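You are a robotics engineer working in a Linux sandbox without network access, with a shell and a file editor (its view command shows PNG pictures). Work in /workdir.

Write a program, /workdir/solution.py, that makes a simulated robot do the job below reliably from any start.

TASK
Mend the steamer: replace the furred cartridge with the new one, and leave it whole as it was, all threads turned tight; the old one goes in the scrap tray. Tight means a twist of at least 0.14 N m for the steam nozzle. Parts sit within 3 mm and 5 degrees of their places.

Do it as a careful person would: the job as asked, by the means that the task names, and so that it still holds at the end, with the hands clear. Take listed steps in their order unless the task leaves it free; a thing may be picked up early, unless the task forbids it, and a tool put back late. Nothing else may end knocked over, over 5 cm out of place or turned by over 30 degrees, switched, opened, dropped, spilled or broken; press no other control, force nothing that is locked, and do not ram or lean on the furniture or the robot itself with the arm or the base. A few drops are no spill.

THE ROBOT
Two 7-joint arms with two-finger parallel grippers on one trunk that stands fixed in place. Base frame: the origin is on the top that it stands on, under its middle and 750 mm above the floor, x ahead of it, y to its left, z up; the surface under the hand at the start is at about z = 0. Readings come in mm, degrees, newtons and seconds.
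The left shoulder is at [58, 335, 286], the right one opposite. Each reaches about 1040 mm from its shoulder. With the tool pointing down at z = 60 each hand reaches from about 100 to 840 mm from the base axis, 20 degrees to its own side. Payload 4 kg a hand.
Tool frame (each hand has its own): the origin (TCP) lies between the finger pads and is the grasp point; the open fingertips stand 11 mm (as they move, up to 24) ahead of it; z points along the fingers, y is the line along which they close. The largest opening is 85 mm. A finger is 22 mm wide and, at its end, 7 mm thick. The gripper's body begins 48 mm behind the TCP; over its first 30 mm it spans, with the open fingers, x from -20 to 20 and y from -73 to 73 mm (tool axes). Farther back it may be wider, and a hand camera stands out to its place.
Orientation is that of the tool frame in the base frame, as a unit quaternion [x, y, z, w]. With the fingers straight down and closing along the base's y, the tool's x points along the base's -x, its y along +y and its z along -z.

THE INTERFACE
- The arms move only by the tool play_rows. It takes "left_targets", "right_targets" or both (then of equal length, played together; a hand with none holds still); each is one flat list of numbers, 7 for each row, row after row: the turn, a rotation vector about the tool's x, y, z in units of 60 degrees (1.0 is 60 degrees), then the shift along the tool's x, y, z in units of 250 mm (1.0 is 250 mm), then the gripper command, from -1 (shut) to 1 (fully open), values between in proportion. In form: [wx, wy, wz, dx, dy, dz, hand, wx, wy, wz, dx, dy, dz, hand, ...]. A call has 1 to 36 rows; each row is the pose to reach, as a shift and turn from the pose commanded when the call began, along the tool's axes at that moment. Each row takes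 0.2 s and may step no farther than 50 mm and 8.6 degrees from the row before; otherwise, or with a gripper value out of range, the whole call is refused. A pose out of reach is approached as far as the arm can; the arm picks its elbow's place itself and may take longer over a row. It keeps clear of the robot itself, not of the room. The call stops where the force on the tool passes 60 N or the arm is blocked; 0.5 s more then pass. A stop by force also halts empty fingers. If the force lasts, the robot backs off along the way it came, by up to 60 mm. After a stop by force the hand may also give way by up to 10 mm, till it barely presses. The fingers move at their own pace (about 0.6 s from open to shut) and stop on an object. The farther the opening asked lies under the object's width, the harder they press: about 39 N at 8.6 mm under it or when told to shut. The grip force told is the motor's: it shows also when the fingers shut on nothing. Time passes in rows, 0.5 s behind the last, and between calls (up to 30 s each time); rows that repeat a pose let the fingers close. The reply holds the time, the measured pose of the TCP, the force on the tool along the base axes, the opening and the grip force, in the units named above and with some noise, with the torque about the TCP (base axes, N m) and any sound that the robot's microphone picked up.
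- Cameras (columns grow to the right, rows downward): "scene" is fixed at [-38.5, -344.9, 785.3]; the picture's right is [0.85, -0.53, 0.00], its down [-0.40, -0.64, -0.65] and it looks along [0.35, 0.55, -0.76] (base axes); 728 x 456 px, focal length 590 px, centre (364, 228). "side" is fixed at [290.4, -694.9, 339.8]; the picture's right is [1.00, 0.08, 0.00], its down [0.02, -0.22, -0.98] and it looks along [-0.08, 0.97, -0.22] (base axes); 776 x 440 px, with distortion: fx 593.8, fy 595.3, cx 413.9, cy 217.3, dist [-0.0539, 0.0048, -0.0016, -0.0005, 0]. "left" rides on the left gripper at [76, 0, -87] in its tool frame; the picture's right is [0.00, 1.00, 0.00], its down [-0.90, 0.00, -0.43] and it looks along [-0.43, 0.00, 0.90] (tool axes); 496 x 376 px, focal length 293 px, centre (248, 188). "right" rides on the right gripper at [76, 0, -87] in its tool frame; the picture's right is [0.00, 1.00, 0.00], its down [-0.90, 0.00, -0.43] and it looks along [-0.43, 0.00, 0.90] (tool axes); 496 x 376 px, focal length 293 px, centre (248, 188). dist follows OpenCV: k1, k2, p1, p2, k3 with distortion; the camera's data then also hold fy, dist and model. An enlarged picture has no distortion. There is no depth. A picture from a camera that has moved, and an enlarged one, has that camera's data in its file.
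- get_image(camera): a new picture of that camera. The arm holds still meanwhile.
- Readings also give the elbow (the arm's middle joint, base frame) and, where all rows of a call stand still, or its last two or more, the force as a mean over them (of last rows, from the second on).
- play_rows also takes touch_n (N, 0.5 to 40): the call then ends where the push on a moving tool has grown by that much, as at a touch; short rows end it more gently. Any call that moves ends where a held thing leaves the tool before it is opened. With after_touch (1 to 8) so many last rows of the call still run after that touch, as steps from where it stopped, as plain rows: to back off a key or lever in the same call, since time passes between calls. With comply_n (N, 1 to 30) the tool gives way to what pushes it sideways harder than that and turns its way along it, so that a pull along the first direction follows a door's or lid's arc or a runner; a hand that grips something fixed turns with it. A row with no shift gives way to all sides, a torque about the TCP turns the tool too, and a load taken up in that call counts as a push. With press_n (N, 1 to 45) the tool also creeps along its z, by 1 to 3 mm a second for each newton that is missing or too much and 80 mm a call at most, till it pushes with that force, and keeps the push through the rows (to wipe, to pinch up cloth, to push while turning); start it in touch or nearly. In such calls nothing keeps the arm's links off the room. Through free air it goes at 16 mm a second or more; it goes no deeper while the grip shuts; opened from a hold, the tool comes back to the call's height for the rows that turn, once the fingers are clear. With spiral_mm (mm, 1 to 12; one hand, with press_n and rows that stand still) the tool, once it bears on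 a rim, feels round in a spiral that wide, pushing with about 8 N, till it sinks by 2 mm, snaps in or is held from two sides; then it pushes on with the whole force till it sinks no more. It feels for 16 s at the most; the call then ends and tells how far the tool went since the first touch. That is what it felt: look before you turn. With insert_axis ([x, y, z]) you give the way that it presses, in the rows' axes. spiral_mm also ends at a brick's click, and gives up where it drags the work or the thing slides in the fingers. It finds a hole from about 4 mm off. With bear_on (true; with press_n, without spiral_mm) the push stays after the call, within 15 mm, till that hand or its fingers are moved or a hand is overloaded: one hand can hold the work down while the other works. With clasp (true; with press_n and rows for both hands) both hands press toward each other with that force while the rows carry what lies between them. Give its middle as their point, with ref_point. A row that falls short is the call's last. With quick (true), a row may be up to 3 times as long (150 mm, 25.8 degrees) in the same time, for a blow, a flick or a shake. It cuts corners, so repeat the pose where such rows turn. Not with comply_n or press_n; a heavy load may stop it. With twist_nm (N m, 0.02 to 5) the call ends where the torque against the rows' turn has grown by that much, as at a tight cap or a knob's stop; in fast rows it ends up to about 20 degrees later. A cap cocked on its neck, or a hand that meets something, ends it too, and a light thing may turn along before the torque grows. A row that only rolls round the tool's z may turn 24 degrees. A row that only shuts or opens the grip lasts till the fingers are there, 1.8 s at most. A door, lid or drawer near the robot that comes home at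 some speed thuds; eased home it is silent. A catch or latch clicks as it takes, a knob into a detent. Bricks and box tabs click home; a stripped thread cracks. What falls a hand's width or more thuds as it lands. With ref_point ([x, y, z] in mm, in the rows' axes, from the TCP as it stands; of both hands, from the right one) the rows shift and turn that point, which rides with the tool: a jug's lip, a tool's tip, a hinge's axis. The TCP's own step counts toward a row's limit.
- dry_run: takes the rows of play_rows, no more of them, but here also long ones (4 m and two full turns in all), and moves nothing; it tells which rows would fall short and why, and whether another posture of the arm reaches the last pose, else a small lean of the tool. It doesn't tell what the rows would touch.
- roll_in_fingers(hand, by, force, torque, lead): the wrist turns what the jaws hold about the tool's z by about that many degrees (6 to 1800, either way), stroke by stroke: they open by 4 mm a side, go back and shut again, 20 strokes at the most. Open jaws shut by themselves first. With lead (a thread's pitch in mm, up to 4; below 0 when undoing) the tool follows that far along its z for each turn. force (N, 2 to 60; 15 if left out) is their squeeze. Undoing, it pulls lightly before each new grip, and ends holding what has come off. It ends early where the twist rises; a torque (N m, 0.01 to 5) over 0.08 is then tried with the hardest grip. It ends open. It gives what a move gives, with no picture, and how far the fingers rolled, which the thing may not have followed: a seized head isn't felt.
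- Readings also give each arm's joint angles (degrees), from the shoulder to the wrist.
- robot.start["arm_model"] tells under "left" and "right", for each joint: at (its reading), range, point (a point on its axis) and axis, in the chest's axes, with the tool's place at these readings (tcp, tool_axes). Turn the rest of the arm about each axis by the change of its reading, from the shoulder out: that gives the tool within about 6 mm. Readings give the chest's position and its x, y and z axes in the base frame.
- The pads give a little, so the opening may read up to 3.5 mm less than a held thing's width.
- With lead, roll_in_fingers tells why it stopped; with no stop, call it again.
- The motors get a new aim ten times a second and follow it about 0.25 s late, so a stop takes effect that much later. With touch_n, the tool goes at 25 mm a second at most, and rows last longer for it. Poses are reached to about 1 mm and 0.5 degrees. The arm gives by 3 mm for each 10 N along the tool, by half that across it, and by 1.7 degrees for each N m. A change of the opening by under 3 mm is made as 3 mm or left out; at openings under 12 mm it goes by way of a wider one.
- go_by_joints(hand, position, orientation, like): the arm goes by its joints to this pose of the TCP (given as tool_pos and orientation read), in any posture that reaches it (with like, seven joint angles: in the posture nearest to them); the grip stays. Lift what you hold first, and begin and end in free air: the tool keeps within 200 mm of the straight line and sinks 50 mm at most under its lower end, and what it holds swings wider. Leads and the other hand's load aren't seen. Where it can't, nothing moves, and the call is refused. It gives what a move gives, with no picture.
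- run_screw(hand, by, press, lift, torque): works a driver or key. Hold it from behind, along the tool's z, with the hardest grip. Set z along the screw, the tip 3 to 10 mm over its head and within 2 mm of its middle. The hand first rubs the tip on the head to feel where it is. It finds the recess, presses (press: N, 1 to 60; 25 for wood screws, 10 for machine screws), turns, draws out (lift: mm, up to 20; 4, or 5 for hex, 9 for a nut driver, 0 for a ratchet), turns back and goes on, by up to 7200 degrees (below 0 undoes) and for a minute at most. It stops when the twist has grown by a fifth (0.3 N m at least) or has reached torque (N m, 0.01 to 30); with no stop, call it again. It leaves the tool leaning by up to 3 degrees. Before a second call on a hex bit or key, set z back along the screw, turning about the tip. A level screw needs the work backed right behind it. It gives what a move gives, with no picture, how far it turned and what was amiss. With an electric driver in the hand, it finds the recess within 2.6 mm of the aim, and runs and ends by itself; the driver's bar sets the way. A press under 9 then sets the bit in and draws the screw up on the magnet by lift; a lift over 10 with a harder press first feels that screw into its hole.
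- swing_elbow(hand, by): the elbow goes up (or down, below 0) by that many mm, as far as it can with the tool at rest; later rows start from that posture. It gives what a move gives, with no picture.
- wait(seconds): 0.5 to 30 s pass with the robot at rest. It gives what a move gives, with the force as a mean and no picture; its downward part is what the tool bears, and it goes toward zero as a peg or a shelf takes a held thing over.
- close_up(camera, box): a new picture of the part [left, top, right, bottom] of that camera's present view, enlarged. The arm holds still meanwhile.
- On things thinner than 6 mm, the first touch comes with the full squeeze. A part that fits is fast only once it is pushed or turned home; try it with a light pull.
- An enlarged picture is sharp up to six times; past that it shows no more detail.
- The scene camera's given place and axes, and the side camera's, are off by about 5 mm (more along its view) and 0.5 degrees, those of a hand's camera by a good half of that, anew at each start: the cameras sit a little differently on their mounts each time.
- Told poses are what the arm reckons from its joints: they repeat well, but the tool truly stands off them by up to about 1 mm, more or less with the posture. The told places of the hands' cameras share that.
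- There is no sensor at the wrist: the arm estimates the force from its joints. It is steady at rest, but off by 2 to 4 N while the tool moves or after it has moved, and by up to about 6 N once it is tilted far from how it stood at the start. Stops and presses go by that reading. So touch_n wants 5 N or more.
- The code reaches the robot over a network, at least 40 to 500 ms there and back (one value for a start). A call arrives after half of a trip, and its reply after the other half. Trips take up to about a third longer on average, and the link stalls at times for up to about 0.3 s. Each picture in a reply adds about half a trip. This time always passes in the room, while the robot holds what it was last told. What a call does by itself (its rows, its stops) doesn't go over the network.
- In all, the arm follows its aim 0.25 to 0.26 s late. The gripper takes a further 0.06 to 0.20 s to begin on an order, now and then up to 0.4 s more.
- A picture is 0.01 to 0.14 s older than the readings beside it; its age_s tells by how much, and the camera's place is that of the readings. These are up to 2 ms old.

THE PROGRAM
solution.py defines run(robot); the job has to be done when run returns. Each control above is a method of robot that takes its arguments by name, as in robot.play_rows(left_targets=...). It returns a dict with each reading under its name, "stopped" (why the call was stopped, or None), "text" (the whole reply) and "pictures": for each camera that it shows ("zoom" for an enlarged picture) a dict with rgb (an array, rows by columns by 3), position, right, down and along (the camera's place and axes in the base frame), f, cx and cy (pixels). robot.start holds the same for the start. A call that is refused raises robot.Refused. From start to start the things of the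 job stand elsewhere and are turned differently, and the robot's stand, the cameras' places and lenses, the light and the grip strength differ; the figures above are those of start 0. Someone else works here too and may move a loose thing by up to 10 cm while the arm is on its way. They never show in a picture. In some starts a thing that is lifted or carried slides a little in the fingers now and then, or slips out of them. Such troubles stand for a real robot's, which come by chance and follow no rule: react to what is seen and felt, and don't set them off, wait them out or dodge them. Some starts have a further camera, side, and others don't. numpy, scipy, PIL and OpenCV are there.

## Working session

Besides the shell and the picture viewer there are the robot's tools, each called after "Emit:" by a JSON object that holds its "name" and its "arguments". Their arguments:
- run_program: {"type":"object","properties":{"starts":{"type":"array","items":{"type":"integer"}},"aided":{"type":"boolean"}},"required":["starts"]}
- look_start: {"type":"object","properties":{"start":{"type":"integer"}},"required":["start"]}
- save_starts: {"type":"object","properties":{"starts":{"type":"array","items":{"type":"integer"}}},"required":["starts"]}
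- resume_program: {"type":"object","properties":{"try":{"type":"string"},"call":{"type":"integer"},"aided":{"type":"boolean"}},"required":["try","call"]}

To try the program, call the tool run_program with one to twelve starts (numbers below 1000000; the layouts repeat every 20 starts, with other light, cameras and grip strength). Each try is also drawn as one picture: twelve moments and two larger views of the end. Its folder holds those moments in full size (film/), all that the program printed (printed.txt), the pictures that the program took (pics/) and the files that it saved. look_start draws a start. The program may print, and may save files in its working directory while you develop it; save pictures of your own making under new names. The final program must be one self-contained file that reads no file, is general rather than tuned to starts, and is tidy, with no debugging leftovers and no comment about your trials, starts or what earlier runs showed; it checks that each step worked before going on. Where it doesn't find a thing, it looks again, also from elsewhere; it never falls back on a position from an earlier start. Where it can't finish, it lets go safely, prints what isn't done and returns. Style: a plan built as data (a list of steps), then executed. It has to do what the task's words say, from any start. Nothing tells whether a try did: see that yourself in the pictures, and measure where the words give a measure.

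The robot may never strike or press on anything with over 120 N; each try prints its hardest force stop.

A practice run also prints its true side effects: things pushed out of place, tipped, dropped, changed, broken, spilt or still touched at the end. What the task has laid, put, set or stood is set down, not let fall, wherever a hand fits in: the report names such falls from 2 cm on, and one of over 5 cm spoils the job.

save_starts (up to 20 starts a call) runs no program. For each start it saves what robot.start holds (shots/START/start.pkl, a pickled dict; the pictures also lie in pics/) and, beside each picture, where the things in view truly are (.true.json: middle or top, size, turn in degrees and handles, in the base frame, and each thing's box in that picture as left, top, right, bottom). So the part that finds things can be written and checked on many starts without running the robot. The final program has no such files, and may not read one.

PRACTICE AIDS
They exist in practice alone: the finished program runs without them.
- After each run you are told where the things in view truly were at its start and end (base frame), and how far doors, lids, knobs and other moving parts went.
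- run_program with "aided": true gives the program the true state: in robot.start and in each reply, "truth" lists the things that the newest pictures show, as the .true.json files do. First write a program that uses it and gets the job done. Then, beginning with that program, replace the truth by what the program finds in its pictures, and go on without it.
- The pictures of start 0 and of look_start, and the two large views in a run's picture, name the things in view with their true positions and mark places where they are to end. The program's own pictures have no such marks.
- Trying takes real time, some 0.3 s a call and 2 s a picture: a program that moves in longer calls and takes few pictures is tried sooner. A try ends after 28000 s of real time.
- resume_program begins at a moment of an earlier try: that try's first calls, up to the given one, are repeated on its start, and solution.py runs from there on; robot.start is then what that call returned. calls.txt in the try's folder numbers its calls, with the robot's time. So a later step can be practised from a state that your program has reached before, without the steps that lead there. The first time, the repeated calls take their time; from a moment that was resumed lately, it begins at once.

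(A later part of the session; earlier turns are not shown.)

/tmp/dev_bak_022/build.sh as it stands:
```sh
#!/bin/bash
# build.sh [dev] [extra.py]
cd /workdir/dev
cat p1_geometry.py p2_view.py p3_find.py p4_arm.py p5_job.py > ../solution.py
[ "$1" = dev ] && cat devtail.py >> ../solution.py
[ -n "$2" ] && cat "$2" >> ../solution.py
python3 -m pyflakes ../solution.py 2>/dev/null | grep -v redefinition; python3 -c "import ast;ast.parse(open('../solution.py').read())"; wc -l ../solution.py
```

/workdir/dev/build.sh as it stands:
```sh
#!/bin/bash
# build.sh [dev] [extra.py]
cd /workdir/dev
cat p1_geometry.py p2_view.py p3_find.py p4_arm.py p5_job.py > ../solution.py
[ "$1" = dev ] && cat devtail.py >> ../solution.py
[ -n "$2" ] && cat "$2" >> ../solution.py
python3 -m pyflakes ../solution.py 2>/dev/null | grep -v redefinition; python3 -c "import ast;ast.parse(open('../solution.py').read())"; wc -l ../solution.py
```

View /workdir/runs/030_start59/film.png

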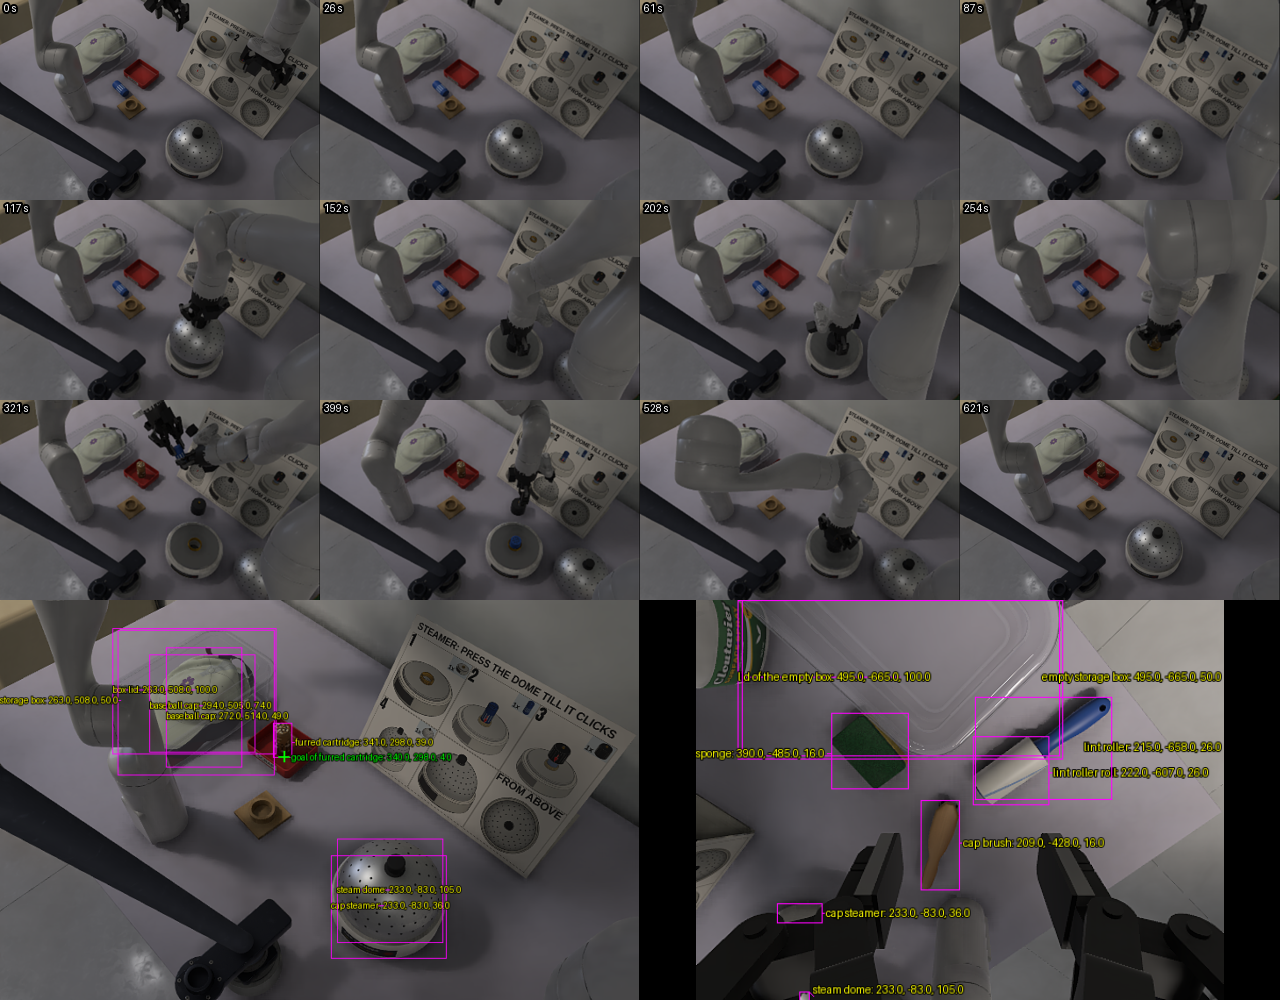

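```bash
cd /workdir/dev; cat p1_geometry.py; ls ../runs/030_start59/pics | head -100 | tr '\n' ' '
```

```text
"""Mends the steamer: dome off, nozzle off, cartridge changed, nozzle tight, dome on.

Lengths are in mm, angles in degrees, forces in N and torques in N m.
"""

import contextlib
import itertools
import re
from collections import namedtuple

import cv2
import numpy as np
from scipy import ndimage
from scipy.optimize import least_squares
from scipy.spatial import cKDTree
from scipy.spatial.transform import Rotation

# ---------------------------------------------------------------- geometry

UP = np.array([0.0, 0.0, 1.0])


def unit(vector):
    return np.asarray(vector, float) / max(np.linalg.norm(vector), 1e-12)


def wrapped(angle):
    return (angle + 180) % 360 - 180


def turn(vector):
    """The rotation matrix of a rotation vector."""
    return Rotation.from_rotvec(np.asarray(vector, float), degrees=True).as_matrix()


def turn_between(axes, other):
    """The rotation vector, in the first axes, that leads to the other axes."""
    return Rotation.from_matrix(axes.T @ other).as_rotvec(degrees=True)


def angle_between(a, b):
    return float(np.degrees(np.arccos(np.clip(unit(a) @ unit(b), -1, 1))))


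def swing(a, b):
    """The shortest rotation vector that takes one direction to another."""
    return unit(np.cross(a, b)) * angle_between(a, b)


def level(bearing):
    """The level direction with this bearing."""
    return turn(bearing * UP)[:, 0]


def bearing_of(direction):
    return float(np.degrees(np.arctan2(direction[1], direction[0])))


def tool_axes(yaw, lean=(0, 0, 0)):
    """Fingers down and then leant; at yaw 0 the camera is on the side of the robot."""
    return turn(lean) @ turn(yaw * UP) @ np.diag([-1.0, 1.0, -1.0])


def finger_axes(fingers, closing):
    """The tool's axes with the fingers pointing, and closing, in these directions."""
    return np.column_stack([np.cross(closing, fingers), closing, fingers])


def yaw_and_lean(axes):
    lean = swing(-UP, axes[:, 2])
    return bearing_of(turn(-lean) @ -axes[:, 0]), lean


def axes_round(axis):
    """Right-handed axes whose third one is the given direction."""
    side = unit(np.cross([0, 1, 0] if abs(axis[1]) < 0.9 else [1, 0, 0], axis))
    return np.column_stack([side, np.cross(axis, side), axis])


def at_height(point, z):
    return np.array([point[0], point[1], z], float)


def apart(a, b):
    """The distance of two points as seen from above."""
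    return float(np.hypot(a[0] - b[0], a[1] - b[1]))


def circles(rings, count=72):
    """Points on circles round the z axis, each given by its radius and height."""
    angles = np.linspace(0, 2 * np.pi, count, endpoint=False)
    return np.vstack([np.column_stack([r * np.cos(angles), r * np.sin(angles), [h] * count])
                      for r, h in rings])


def corners(box):
    return np.array(list(itertools.product(*np.transpose(box))))


class Pose:
    """Where a round part is: the middle of its foot and the way its top points."""

    def __init__(self, foot, axis=UP):
        self.foot, self.axis = np.array(foot, float), unit(axis)

    @property
    def tilt(self):
        return angle_between(self.axis, UP)

    def at(self, height):
        return self.foot + height * self.axis

    def place(self, points):
        """Points of the part's own frame, where they are with the part in this pose."""
        return self.foot + points @ axes_round(self.axis).T

    def moved(self, position, axes):
        return Pose(position + axes @ self.foot, axes @ self.axis)

    def seen_from(self, position, axes):
        return Pose(axes.T @ (self.foot - position), axes.T @ self.axis)

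    def near(self, other, height, distance, angle):
        """Whether the point at a height, and the axis, are nearly those of another pose."""
        return (np.linalg.norm(self.at(height) - other.at(height)) < distance
                and angle_between(self.axis, other.axis) < angle)

    def flipped(self, length):
        return Pose(self.at(length), -self.axis)

000_left.json 000_left.png 000_right.json 000_right.png 000_scene.json 000_scene.png 000_side.json 000_side.png 010_left.json 010_left.png 011_zoom.json 011_zoom.png 012_zoom.json 012_zoom.png 013_zoom.json 013_zoom.png 018_left.json 018_left.png 019_zoom.json 019_zoom.png 024_zoom.json 024_zoom.png 026_zoom.json 026_zoom.png 029_zoom.json 029_zoom.png 033_zoom.json 033_zoom.png 035_zoom.json 035_zoom.png 044_zoom.json 044_zoom.png 046_zoom.json 046_zoom.png 049_zoom.json 049_zoom.png 053_zoom.json 053_zoom.png 055_zoom.json 055_zoom.png 058_right.json 058_right.png 059_zoom.json 059_zoom.png 061_right.json 061_right.png 064_right.json 064_right.png 069_zoom.json 069_zoom.png 072_zoom.json 072_zoom.png 076_zoom.json 076_zoom.png 083_zoom.json 083_zoom.png 086_zoom.json 086_zoom.png 095_zoom.json 095_zoom.png 099_zoom.json 099_zoom.png 102_zoom.json 102_zoom.png 106_zoom.json 106_zoom.png 138_zoom.json 138_zoom.png 142_zoom.json 142_zoom.png 150_zoom.json 150_zoom.png 155_zoom.json 155_zoom.png 158_zoom.json 158_zoom.png 161_zoom.json 161_zoom.png 169_right.json 169_right.png 170_zoom.json 170_zoom.png 173_zoom.json 173_zoom.png 183_zoom.json 183_zoom.png 184_right.json 184_right.png 189_zoom.json 189_zoom.png 192_zoom.json 192_zoom.png 198_zoom.json 198_zoom.png 204_zoom.json 204_zoom.png 218_zoom.json 218_zoom.png 219_zoom.json 219_zoom.png 
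```

```bash
cd /workdir/dev; ./build.sh; cp ../solution.py /tmp/solution_clean_030.py; cat p2_view.py p3_find.py; grep -n -i "truth\|open(\|pickle\|trial\|start [0-9]\|debug\|TODO" ../solution.py
```

```text
1550 ../solution.py

# ---------------------------------------------------------------- pictures

class View:
    """A picture, its camera, and the colour measures that tell the parts apart."""

    def __init__(self, picture, mount):
        self.rgb = cv2.GaussianBlur(picture["rgb"].astype(np.float32), (0, 0), 0.9)
        self.told_position = np.array(picture["position"], float)
        told = np.column_stack([picture["right"], picture["down"], picture["along"]])
        self.told_axes = Rotation.from_matrix(told).as_matrix()
        self.focal = float(picture["f"])
        self.centre = np.array([picture["cx"], picture["cy"]], float) - 0.5
        self.size = np.array(self.rgb.shape[1::-1])
        self.blocked = np.zeros(self.rgb.shape[:2], np.uint8)
        self.known_dots = {}
        red, green, blue = np.moveaxis(self.rgb, -1, 0)
        total = red + green + blue + 24
        blueness = (blue - red) / total
        self.measures = {"dark": -0.5 * np.log(total),
                         "blue": 0.15 * np.tanh((blueness - np.median(blueness)) / 0.15),
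                         "yellow": (np.minimum(red, green) - blue) / total,
                         "red": (red - np.maximum(green, blue)) / total}
        self.correct(mount)

    def correct(self, mount):
        """Applies the shift and turn by which the camera sits off its told place."""
        self.position = self.told_position + self.told_axes @ mount[:3]
        self.axes = self.told_axes @ turn(mount[3:])

    def project(self, points):
        local = (np.asarray(points) - self.position) @ self.axes
        return self.centre + self.focal * local[..., :2] / np.maximum(local[..., 2:], 1.0)

    def on_level(self, pixels, z):
        flat = (np.asarray(pixels, float) - self.centre) / self.focal
        ray = np.concatenate([flat, np.ones_like(flat[..., :1])], -1) @ self.axes.T
        return self.position + ray * (z - self.position[2]) / np.minimum(ray[..., 2:], -1e-3)

    def scale(self, point):
        """Pixels to the mm at a point."""
        return self.focal / max(float((point - self.position) @ self.axes[:, 2]), 1.0)

    def hull(self, points):
        """Those points that make up the silhouette of them all, and their pixels."""
        pixels = self.project(points).astype(np.float32)
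        order = cv2.convexHull(pixels, returnPoints=False).ravel()
        return points[order], pixels[order]

    def block(self, points):
        """Leaves out of account what the convex body of these points covers."""
        outline = np.clip(self.hull(points)[1], -20000, 20000)
        cv2.fillConvexPoly(self.blocked, np.round(outline).astype(np.int32), 1)

    def shows(self, points):
        pixels = self.project(points)
        inside = ((pixels >= 4) & (pixels < self.size - 5)).all(-1)
        return inside & (self.sample(self.blocked, pixels, order=0) == 0)

    def dots(self, size):
        """The middles of the spots that are darker than all that lies this far round them."""
        if size not in self.known_dots:
            dark = cv2.GaussianBlur(self.measures["dark"], (0, 0), size / 7)
            ring = cv2.circle(np.zeros((2 * size + 1,) * 2, np.uint8), (size, size), size, 1)
            depth = dark - cv2.dilate(dark, ring) - 0.025
            labels, count = ndimage.label((depth > 0) & (self.blocked == 0))
            middles = ndimage.center_of_mass(depth, labels, range(1, count + 1))
            self.known_dots[size] = np.reshape(middles, (-1, 2))[:, ::-1]
        return self.known_dots[size]

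    @staticmethod
    def sample(image, pixels, order=1):
        where = [pixels[..., 1], pixels[..., 0]]
        return ndimage.map_coordinates(image, where, order=order, mode="nearest")


Match = namedtuple("Match", "points normals pixels expected")
NO_MATCH = Match(np.zeros((0, 3)), np.zeros((0, 2)), np.zeros((0, 2)), 25)


class Shape:
    """A convex round body, as (radius, height) rings, and the measure it stands out in.

    Between the two heights called striped its silhouette cannot be trusted.
    It shows only to a camera whose angle off the part's axis lies within shown_at.
    """

    def __init__(self, measure, contrast, rings, striped=(0, 0), shown_at=(0, 180)):
        self.measure, self.contrast, self.points = measure, contrast, circles(rings)
        self.striped, self.shown_at = striped, shown_at
        self.radius = max(radius for radius, _ in rings)
        self.middle = 0.5 * (rings[0][1] + rings[-1][1])

    def faces(self, view, pose):
        angle = angle_between(view.position - pose.at(self.middle), pose.axis)
        return self.shown_at[0] <= angle <= self.shown_at[1]

    def outline(self, view, pose, count=90):
        """Points spread along the silhouette, with its outward normals in the picture."""
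        points, pixels = view.hull(pose.place(self.points))
        sides = np.roll(pixels, -1, 0) - pixels
        lengths = np.linalg.norm(sides, axis=1) + 1e-9
        ends = np.cumsum(lengths)
        along = (np.arange(count) + 0.5) / count * ends[-1]
        side = np.searchsorted(ends, along)
        share = (1 - (ends[side] - along) / lengths[side])[:, None]
        spread = points[side] * (1 - share) + np.roll(points, -1, 0)[side] * share
        normals = sides[side][:, ::-1] * [1, -1] / lengths[side, None]
        outward = np.sign(((pixels[side] - pixels.mean(0)) * normals).sum(1))
        return spread, normals * outward[:, None]

    def match(self, view, pose, reach):
        """Pairs points of the silhouette with the edges within reach of them."""
        points, normals = self.outline(view, pose)
        heights = (points - pose.foot) @ pose.axis
        shown = view.shows(points) & ((heights <= self.striped[0]) | (heights >= self.striped[1]))
        points, normals = points[shown], normals[shown]
        span = int(np.clip(reach * view.scale(pose.at(self.middle)), 3, 60))
        steps = np.arange(-span - 2, span + 3)
        pixels = view.project(points)
        values = view.sample(view.measures[self.measure],
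                             pixels[:, None] + steps[:, None] * normals[:, None])
        drop = 0.5 * (values[:, :-4] + values[:, 1:-3] - values[:, 3:-1] - values[:, 4:])
        drop *= 1 - 0.3 * (steps[2:-2] / span) ** 2
        best = np.clip(drop.argmax(1), 1, 2 * span - 1)
        before, peak, after = (drop[np.arange(len(best)), best + step] for step in (-1, 0, 1))
        shift = best - span + 0.5 * (after - before) / np.maximum(2 * peak - before - after, 1e-6)
        found = (peak > 0.5 * self.contrast) & (peak >= before) & (peak >= after)
        edges = pixels + shift[:, None] * normals
        return Match(points[found], normals[found], edges[found], max(len(points), 30))


class Solid(Shape):
    """A shape whose middle stands out too, which tells it from a ring of the same colour."""

    def match(self, view, pose, reach):
        outline = view.project(self.outline(view, pose)[0])
        middle, measure = outline.mean(0), view.measures[self.measure]
        inner, outer = (np.median(view.sample(measure, middle + share * (outline - middle)))
                        for share in (0.35, 1.3))
        return super().match(view, pose, reach) if inner > outer + self.contrast else NO_MATCH


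class Holes:
    """Circles of small dark holes in a ball round the foot, as (radius, height, number)."""

    def __init__(self, rings, steps=180):
        self.points = circles([ring[:2] for ring in rings], steps)
        self.shares = np.repeat([ring[2] / steps for ring in rings], steps)

    @staticmethod
    def faces(view, pose):
        return True

    def match(self, view, pose, reach):
        """Pairs the dots in the picture with the nearest points of the circles."""
        points = pose.place(self.points)
        outward, sight = points - pose.foot, view.position - points
        facing = (outward * sight).sum(1) > 0.25 * np.linalg.norm(
            outward, axis=1) * np.linalg.norm(sight, axis=1)
        shown = facing & view.shows(points)
        scale = view.scale(pose.at(50))
        dots = view.dots(int(np.clip(3.6 * scale + 1.5, 2, 25)))
        if not shown.any():
            return NO_MATCH
        gaps, nearest = cKDTree(view.project(points[shown])).query(dots)
        near = gaps < (reach + 1) * scale
        points = points[shown][nearest[near]]
        along = view.project(points + 0.01 * np.cross(pose.axis, points - pose.foot))
        along -= view.project(points)
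        normals = along[:, ::-1] * [1, -1] / np.linalg.norm(along, axis=1)[:, None]
        return Match(points, normals, dots[near], max(self.shares[shown].sum(), 25))


# ---------------------------------------------------------------- the steamer's parts

class Part:
    """A part: how it looks, the room it takes, where it is held and where it belongs."""

    def __init__(self, name, shapes, profile, seat_z=0.0, grip_at=0.0, width=0.0,
                 tilts=(90, 55)):
        self.name, self.shapes, self.middle = name, shapes, shapes[0].middle
        self.radius, self.length = np.max(profile, axis=0)
        shares = np.arange(0, len(profile) - 0.9, 1 / 8)
        self.surface = circles(np.column_stack(
            [np.interp(shares, range(len(profile)), column) for column in zip(*profile)]), 48)
        self.seat_z = seat_z        # its foot over the table in the whole steamer
        self.grip_at = grip_at      # the grasp point over its foot
        self.width = width          # between the fingers
        self.tilts = tilts          # how it may lie or lean when it does not stand


PLATE_Z, NECK_Z = 60.0, 72.0
NOZZLE_LOOSE_Z, THREAD_LEAD = 67.5, 3.0 / 360
TRAY_SIDES, TRAY_RIM_Z, TRAY_FLOOR_Z = (100.0, 120.0), 30.0, 4.0

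NECK = Shape("yellow", 0.04, [(22.7, 63), (22.7, 70), (21.6, NECK_Z)])
KNOB = Shape("dark", 0.12, [(15.7, 84.5), (15.7, 85.3), (13.9, 103), (13.1, 105.1), (11, 106)])
DOME_HOLES = Holes([(38.6, 78.2, 12), (54.3, 69.2, 18), (67.4, 57, 22), (77.2, 40.5, 26)])
NOZZLE_BODY = Shape("dark", 0.08, [(26.5, 0), (27.6, 1.6), (27.6, 39.2), (25.8, 44.7), (5, 45.6)])
NOZZLE_TIP = Shape("yellow", 0.04, [(4.5, 46.5), (4.2, 52)], shown_at=(0, 88))
NOZZLE_MOUTH = Shape("dark", 0.06, [(23.5, 0), (23.5, 0.2)], shown_at=(125, 180))
CARTRIDGE_RINGS = [(16.1, 0), (17.1, 2.2), (17.1, 67.7), (15.5, 70)]
CARTRIDGE_PROFILE = [(17, 0), (17, 70), (0, 70)]

BASE = Part("base", [NECK], [(95, 0), (95, 52), (80, PLATE_Z), (23, PLATE_Z), (23, NECK_Z)])
DOME = Part("dome", [KNOB, DOME_HOLES], [(85.5, 0), (77, 41), (54, 70), (16, 86), (14, 106)],
            seat_z=52.0, grip_at=110.0, width=27.0, tilts=(22, 45))
NOZZLE = Part("nozzle", [NOZZLE_BODY, NOZZLE_TIP, NOZZLE_MOUTH], [(27.5, 0), (27.5, 43), (4, 51)],
              seat_z=PLATE_Z, grip_at=34.0, width=54.5, tilts=(90, 55, 20))
OLD = Part("old cartridge", [Solid("yellow", 0.04, CARTRIDGE_RINGS)], CARTRIDGE_PROFILE,
           seat_z=27.0, grip_at=70.0, width=34.0)
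NEW = Part("new cartridge", [Shape("blue", 0.05, CARTRIDGE_RINGS, striped=(5, 32))],
           CARTRIDGE_PROFILE, seat_z=27.0, grip_at=70.0, width=34.0)
CARTRIDGES = (OLD, NEW)


# ---------------------------------------------------------------- finding things

def leeway(shifts, turns=(0, 0, 0), axes=np.eye(3)):
    """How far a pose may be off along and about each of the axes, as rows for fit."""
    rows = np.diag([*shifts, *turns]) @ np.kron(np.eye(2), axes.T)
    return rows[rows.any(1)]


ON_LEVEL = leeway((20, 20, 0), (0, 0, 20))
UPRIGHT = leeway((20, 20, 20))
ANY_WAY = leeway((20, 20, 20), (20, 20, 20))


def fit(view, shapes, pose, freedom, reaches=(7, 4, 2, 1)):
    """Moves a pose till the shapes lie on what the view shows.

    Returns the pose and its quality: the share of the shapes that the view bears out.
    """
    start, pivot, amounts = pose, shapes[0].middle, np.zeros(len(freedom))
    facing = [shape for shape in shapes if shape.faces(view, pose)]

    def posed(values):
        change = values @ freedom
        axis = turn(change[3:]) @ start.axis
        return Pose(start.at(pivot) + change[:3] - pivot * axis, axis)

    def misses(values):
        trial = posed(values)
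        moved = trial.foot + (points - pose.foot) @ turn(swing(pose.axis, trial.axis)).T
        return ((view.project(moved) - pixels) * normals).sum(1) / view.scale(pose.at(pivot))

    def cost(values, soft):
        off = misses(values)
        return np.append(np.sign(off) * soft * np.sqrt(np.log1p((off / soft) ** 2)), 0.3 * values)

    for reach in reaches:
        matches = [shape.match(view, pose, reach) for shape in facing]
        points, normals, pixels = (np.vstack(column) for column in list(zip(*matches))[:3])
        if len(points) < 15:
            return pose, 0.0
        amounts = least_squares(cost, amounts, args=[0.2 * reach], max_nfev=12, ftol=1e-3).x
        left_over, pose = misses(amounts), posed(amounts)
    borne_out = np.abs(left_over) < max(0.7, 0.8 / view.scale(pose.at(pivot)))
    groups = np.split(borne_out, np.cumsum([len(match.points) for match in matches])[:-1])
    shares = [min(group.sum() / match.expected, 1) for group, match in zip(groups, matches)]
    trust = 0.79 if len(facing) == 1 < len(shapes) else 1   # a bare outline has no way up
    return pose, trust * float(np.mean(shares) + np.min(shares)) / 2


def best(fits):
    return max(fits, key=lambda entry: entry[1])


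def blobs(view, measure, contrast):
    """The convex outlines of the patches that stand out in a measure, at several levels."""
    if view.blocked.all():
        return
    values = np.where(view.blocked > 0, -np.inf, view.measures[measure])
    lowest, highest = np.percentile(values[view.blocked == 0], [50, 99.95])
    for threshold in np.linspace(lowest + contrast, max(highest, lowest + contrast), 8)[:-1]:
        mask = cv2.morphologyEx((values > threshold).astype(np.uint8), cv2.MORPH_OPEN,
                                np.ones((3, 3), np.uint8))
        for contour in cv2.findContours(mask, cv2.RETR_LIST, cv2.CHAIN_APPROX_SIMPLE)[0]:
            if cv2.contourArea(contour) > 60:
                yield cv2.convexHull(contour)[:, 0].astype(np.float32)


def resting(view, part, shape, blob, z, axis):
    """The pose in which a part rests on a level, with a shape's middle behind that of a patch."""
    pose = Pose(np.zeros(3), axis)
    height = z + pose.at(shape.middle)[2] - pose.place(part.surface[::2])[:, 2].min()
    return Pose(view.on_level(cv2.minAreaRect(blob)[0], height) - shape.middle * axis, axis)


def guesses(view, part, levels, any_way):
    """Poses of a part, on the given levels, that cover a patch of its colour; best first."""
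    body, scored = part.shapes[0], []
    for blob, z in itertools.product(blobs(view, body.measure, body.contrast), levels):
        _, sides, angle = cv2.minAreaRect(
            view.on_level(blob, z + body.middle)[:, :2].astype(np.float32))
        if not 1.2 * body.radius < min(sides) < 3.2 * body.radius:
            continue
        ways = [(body, UP)]
        if any_way:
            ways += [(body, turn(tilt * level(angle + bearing)) @ UP)
                     for bearing in range(0, 360, 45) for tilt in part.tilts]
            ways += [(shape, -UP) for shape in part.shapes if shape in (NOZZLE_BODY, NOZZLE_MOUTH)]
        for shape, axis in ways:
            pose = resting(view, part, shape, blob, z, axis)
            model = view.hull(pose.place(shape.points[::4]))[1]
            both = cv2.intersectConvexConvex(blob, model)[0]
            scored.append((both / (cv2.contourArea(blob) + cv2.contourArea(model) - both), pose))
    kept = []
    for overlap, pose in sorted(scored, key=lambda entry: -entry[0]):
        if overlap > 0.55 and not any(pose.near(other, body.middle, 8, 25) for other in kept):
            kept.append(pose)
    return kept


def spot(view, part, levels, freedom):
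    """The pose of a part that a close view bears out best, and its quality."""
    found = (None, 0.0)
    for guess in guesses(view, part, levels, freedom is ANY_WAY)[:40]:
        guess = fit(view, part.shapes, guess, ON_LEVEL, reaches=(7, 3))[0]
        found = best([found, fit(view, part.shapes, guess, freedom, reaches=(3, 2, 1))])
        if found[1] > 0.85:
            break
    return found


def stripes_down(view, pose):
    """The new cartridge's pose, turned over if the white stripes show nearer to its top."""
    def blueness(heights):
        points = pose.place(circles([(NEW.radius, height) for height in heights]))
        outward = points - pose.foot - np.outer((points - pose.foot) @ pose.axis, pose.axis)
        sight = view.position - points
        facing = (outward * sight).sum(1) > 0.15 * NEW.radius * np.linalg.norm(sight, axis=1)
        seen = view.project(points[facing & view.shows(points)])
        return view.sample(view.measures["blue"], seen).mean() if len(seen) > 30 else np.nan

    heights = np.arange(17, 28, 2)
    wrong = blueness(heights) > blueness(NEW.length - heights) + 0.015
    return pose.flipped(NEW.length) if wrong else pose


def spot_tray(view):
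    """The corners of the red tray's rim, or None."""
    best, least = None, 22.0
    for blob in blobs(view, "red", 0.08):
        box = cv2.minAreaRect(view.on_level(blob, TRAY_RIM_Z)[:, :2].astype(np.float32))
        miss = np.abs(np.sort(box[1]) - TRAY_SIDES).max()
        if miss < least:
            best, least = np.array([at_height(xy, TRAY_RIM_Z) for xy in cv2.boxPoints(box)]), miss
    return best


def bare_table(view, places, tolerance):
    """For each place on the table, how far it lies from anything that the view shows there."""
    smooth = np.log(cv2.GaussianBlur(view.rgb, (0, 0), 1.0) + 8)
    slope = np.linalg.norm(np.gradient(smooth, axis=(0, 1)), axis=0).max(-1)
    busy = cv2.dilate((slope > tolerance).astype(np.uint8), np.ones((3, 3), np.uint8))
    cell, origin = 4.0, np.array([-100.0, -700.0])
    grid = np.zeros((225, 350, 3))
    grid[..., :2] = origin + cell * np.moveaxis(np.indices(grid.shape[:2]), 0, -1)
    bare = view.shows(grid) & (view.sample(busy, view.project(grid), order=0) == 0)
    room = cell * ndimage.distance_transform_edt(bare)
    return view.sample(room, ((places[:, :2] - origin) / cell)[:, ::-1])


def camera_mount(sightings, height):
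    """How the camera sits off its told place, from views of one point from several sides.

    Returns that mount, the point, and the most by which a view disagrees with them.
    """
    pixels = [view.project(point) for view, point in sightings]
    middle = at_height(np.mean([point for _, point in sightings], axis=0), height)
    spread = np.array([2, 2, 3, 0.3, 0.3, 0.3, 30, 30])

    def misses(values):
        point, parts = middle + at_height(values[6:], 0), []
        for (view, _), pixel in zip(sightings, pixels):
            view.correct(values[:6])
            parts.append((view.project(point) - pixel) / view.scale(point))
        return np.concatenate(parts)

    values = least_squares(lambda v: np.append(misses(v) / 0.15, v / spread), np.zeros(8)).x
    return values[:6], middle + at_height(values[6:], 0), np.abs(misses(values)).max()

375:        trial = posed(values)
376:        moved = trial.foot + (points - pose.foot) @ turn(swing(pose.axis, trial.axis)).T
```

```bash
cd /workdir/dev; sed -i 's/trial = posed(values)/nudged = posed(values)/; s/moved = trial.foot + (points - pose.foot) @ turn(swing(pose.axis, trial.axis)).T/moved = nudged.foot + (points - pose.foot) @ turn(swing(pose.axis, nudged.axis)).T/' p3_find.py; ./build.sh; grep -n "nudged\|trial" ../solution.py; cd ..; python3 -c "import solution; print(len(solution.PLAN))"; rm -rf __pycache__; md5sum solution.py
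```

```text
1550 ../solution.py
375:        nudged = posed(values)
376:        moved = nudged.foot + (points - pose.foot) @ turn(swing(pose.axis, nudged.axis)).T
13
658800c6e1dde8f37cb5a7da011d0c56  solution.py
```

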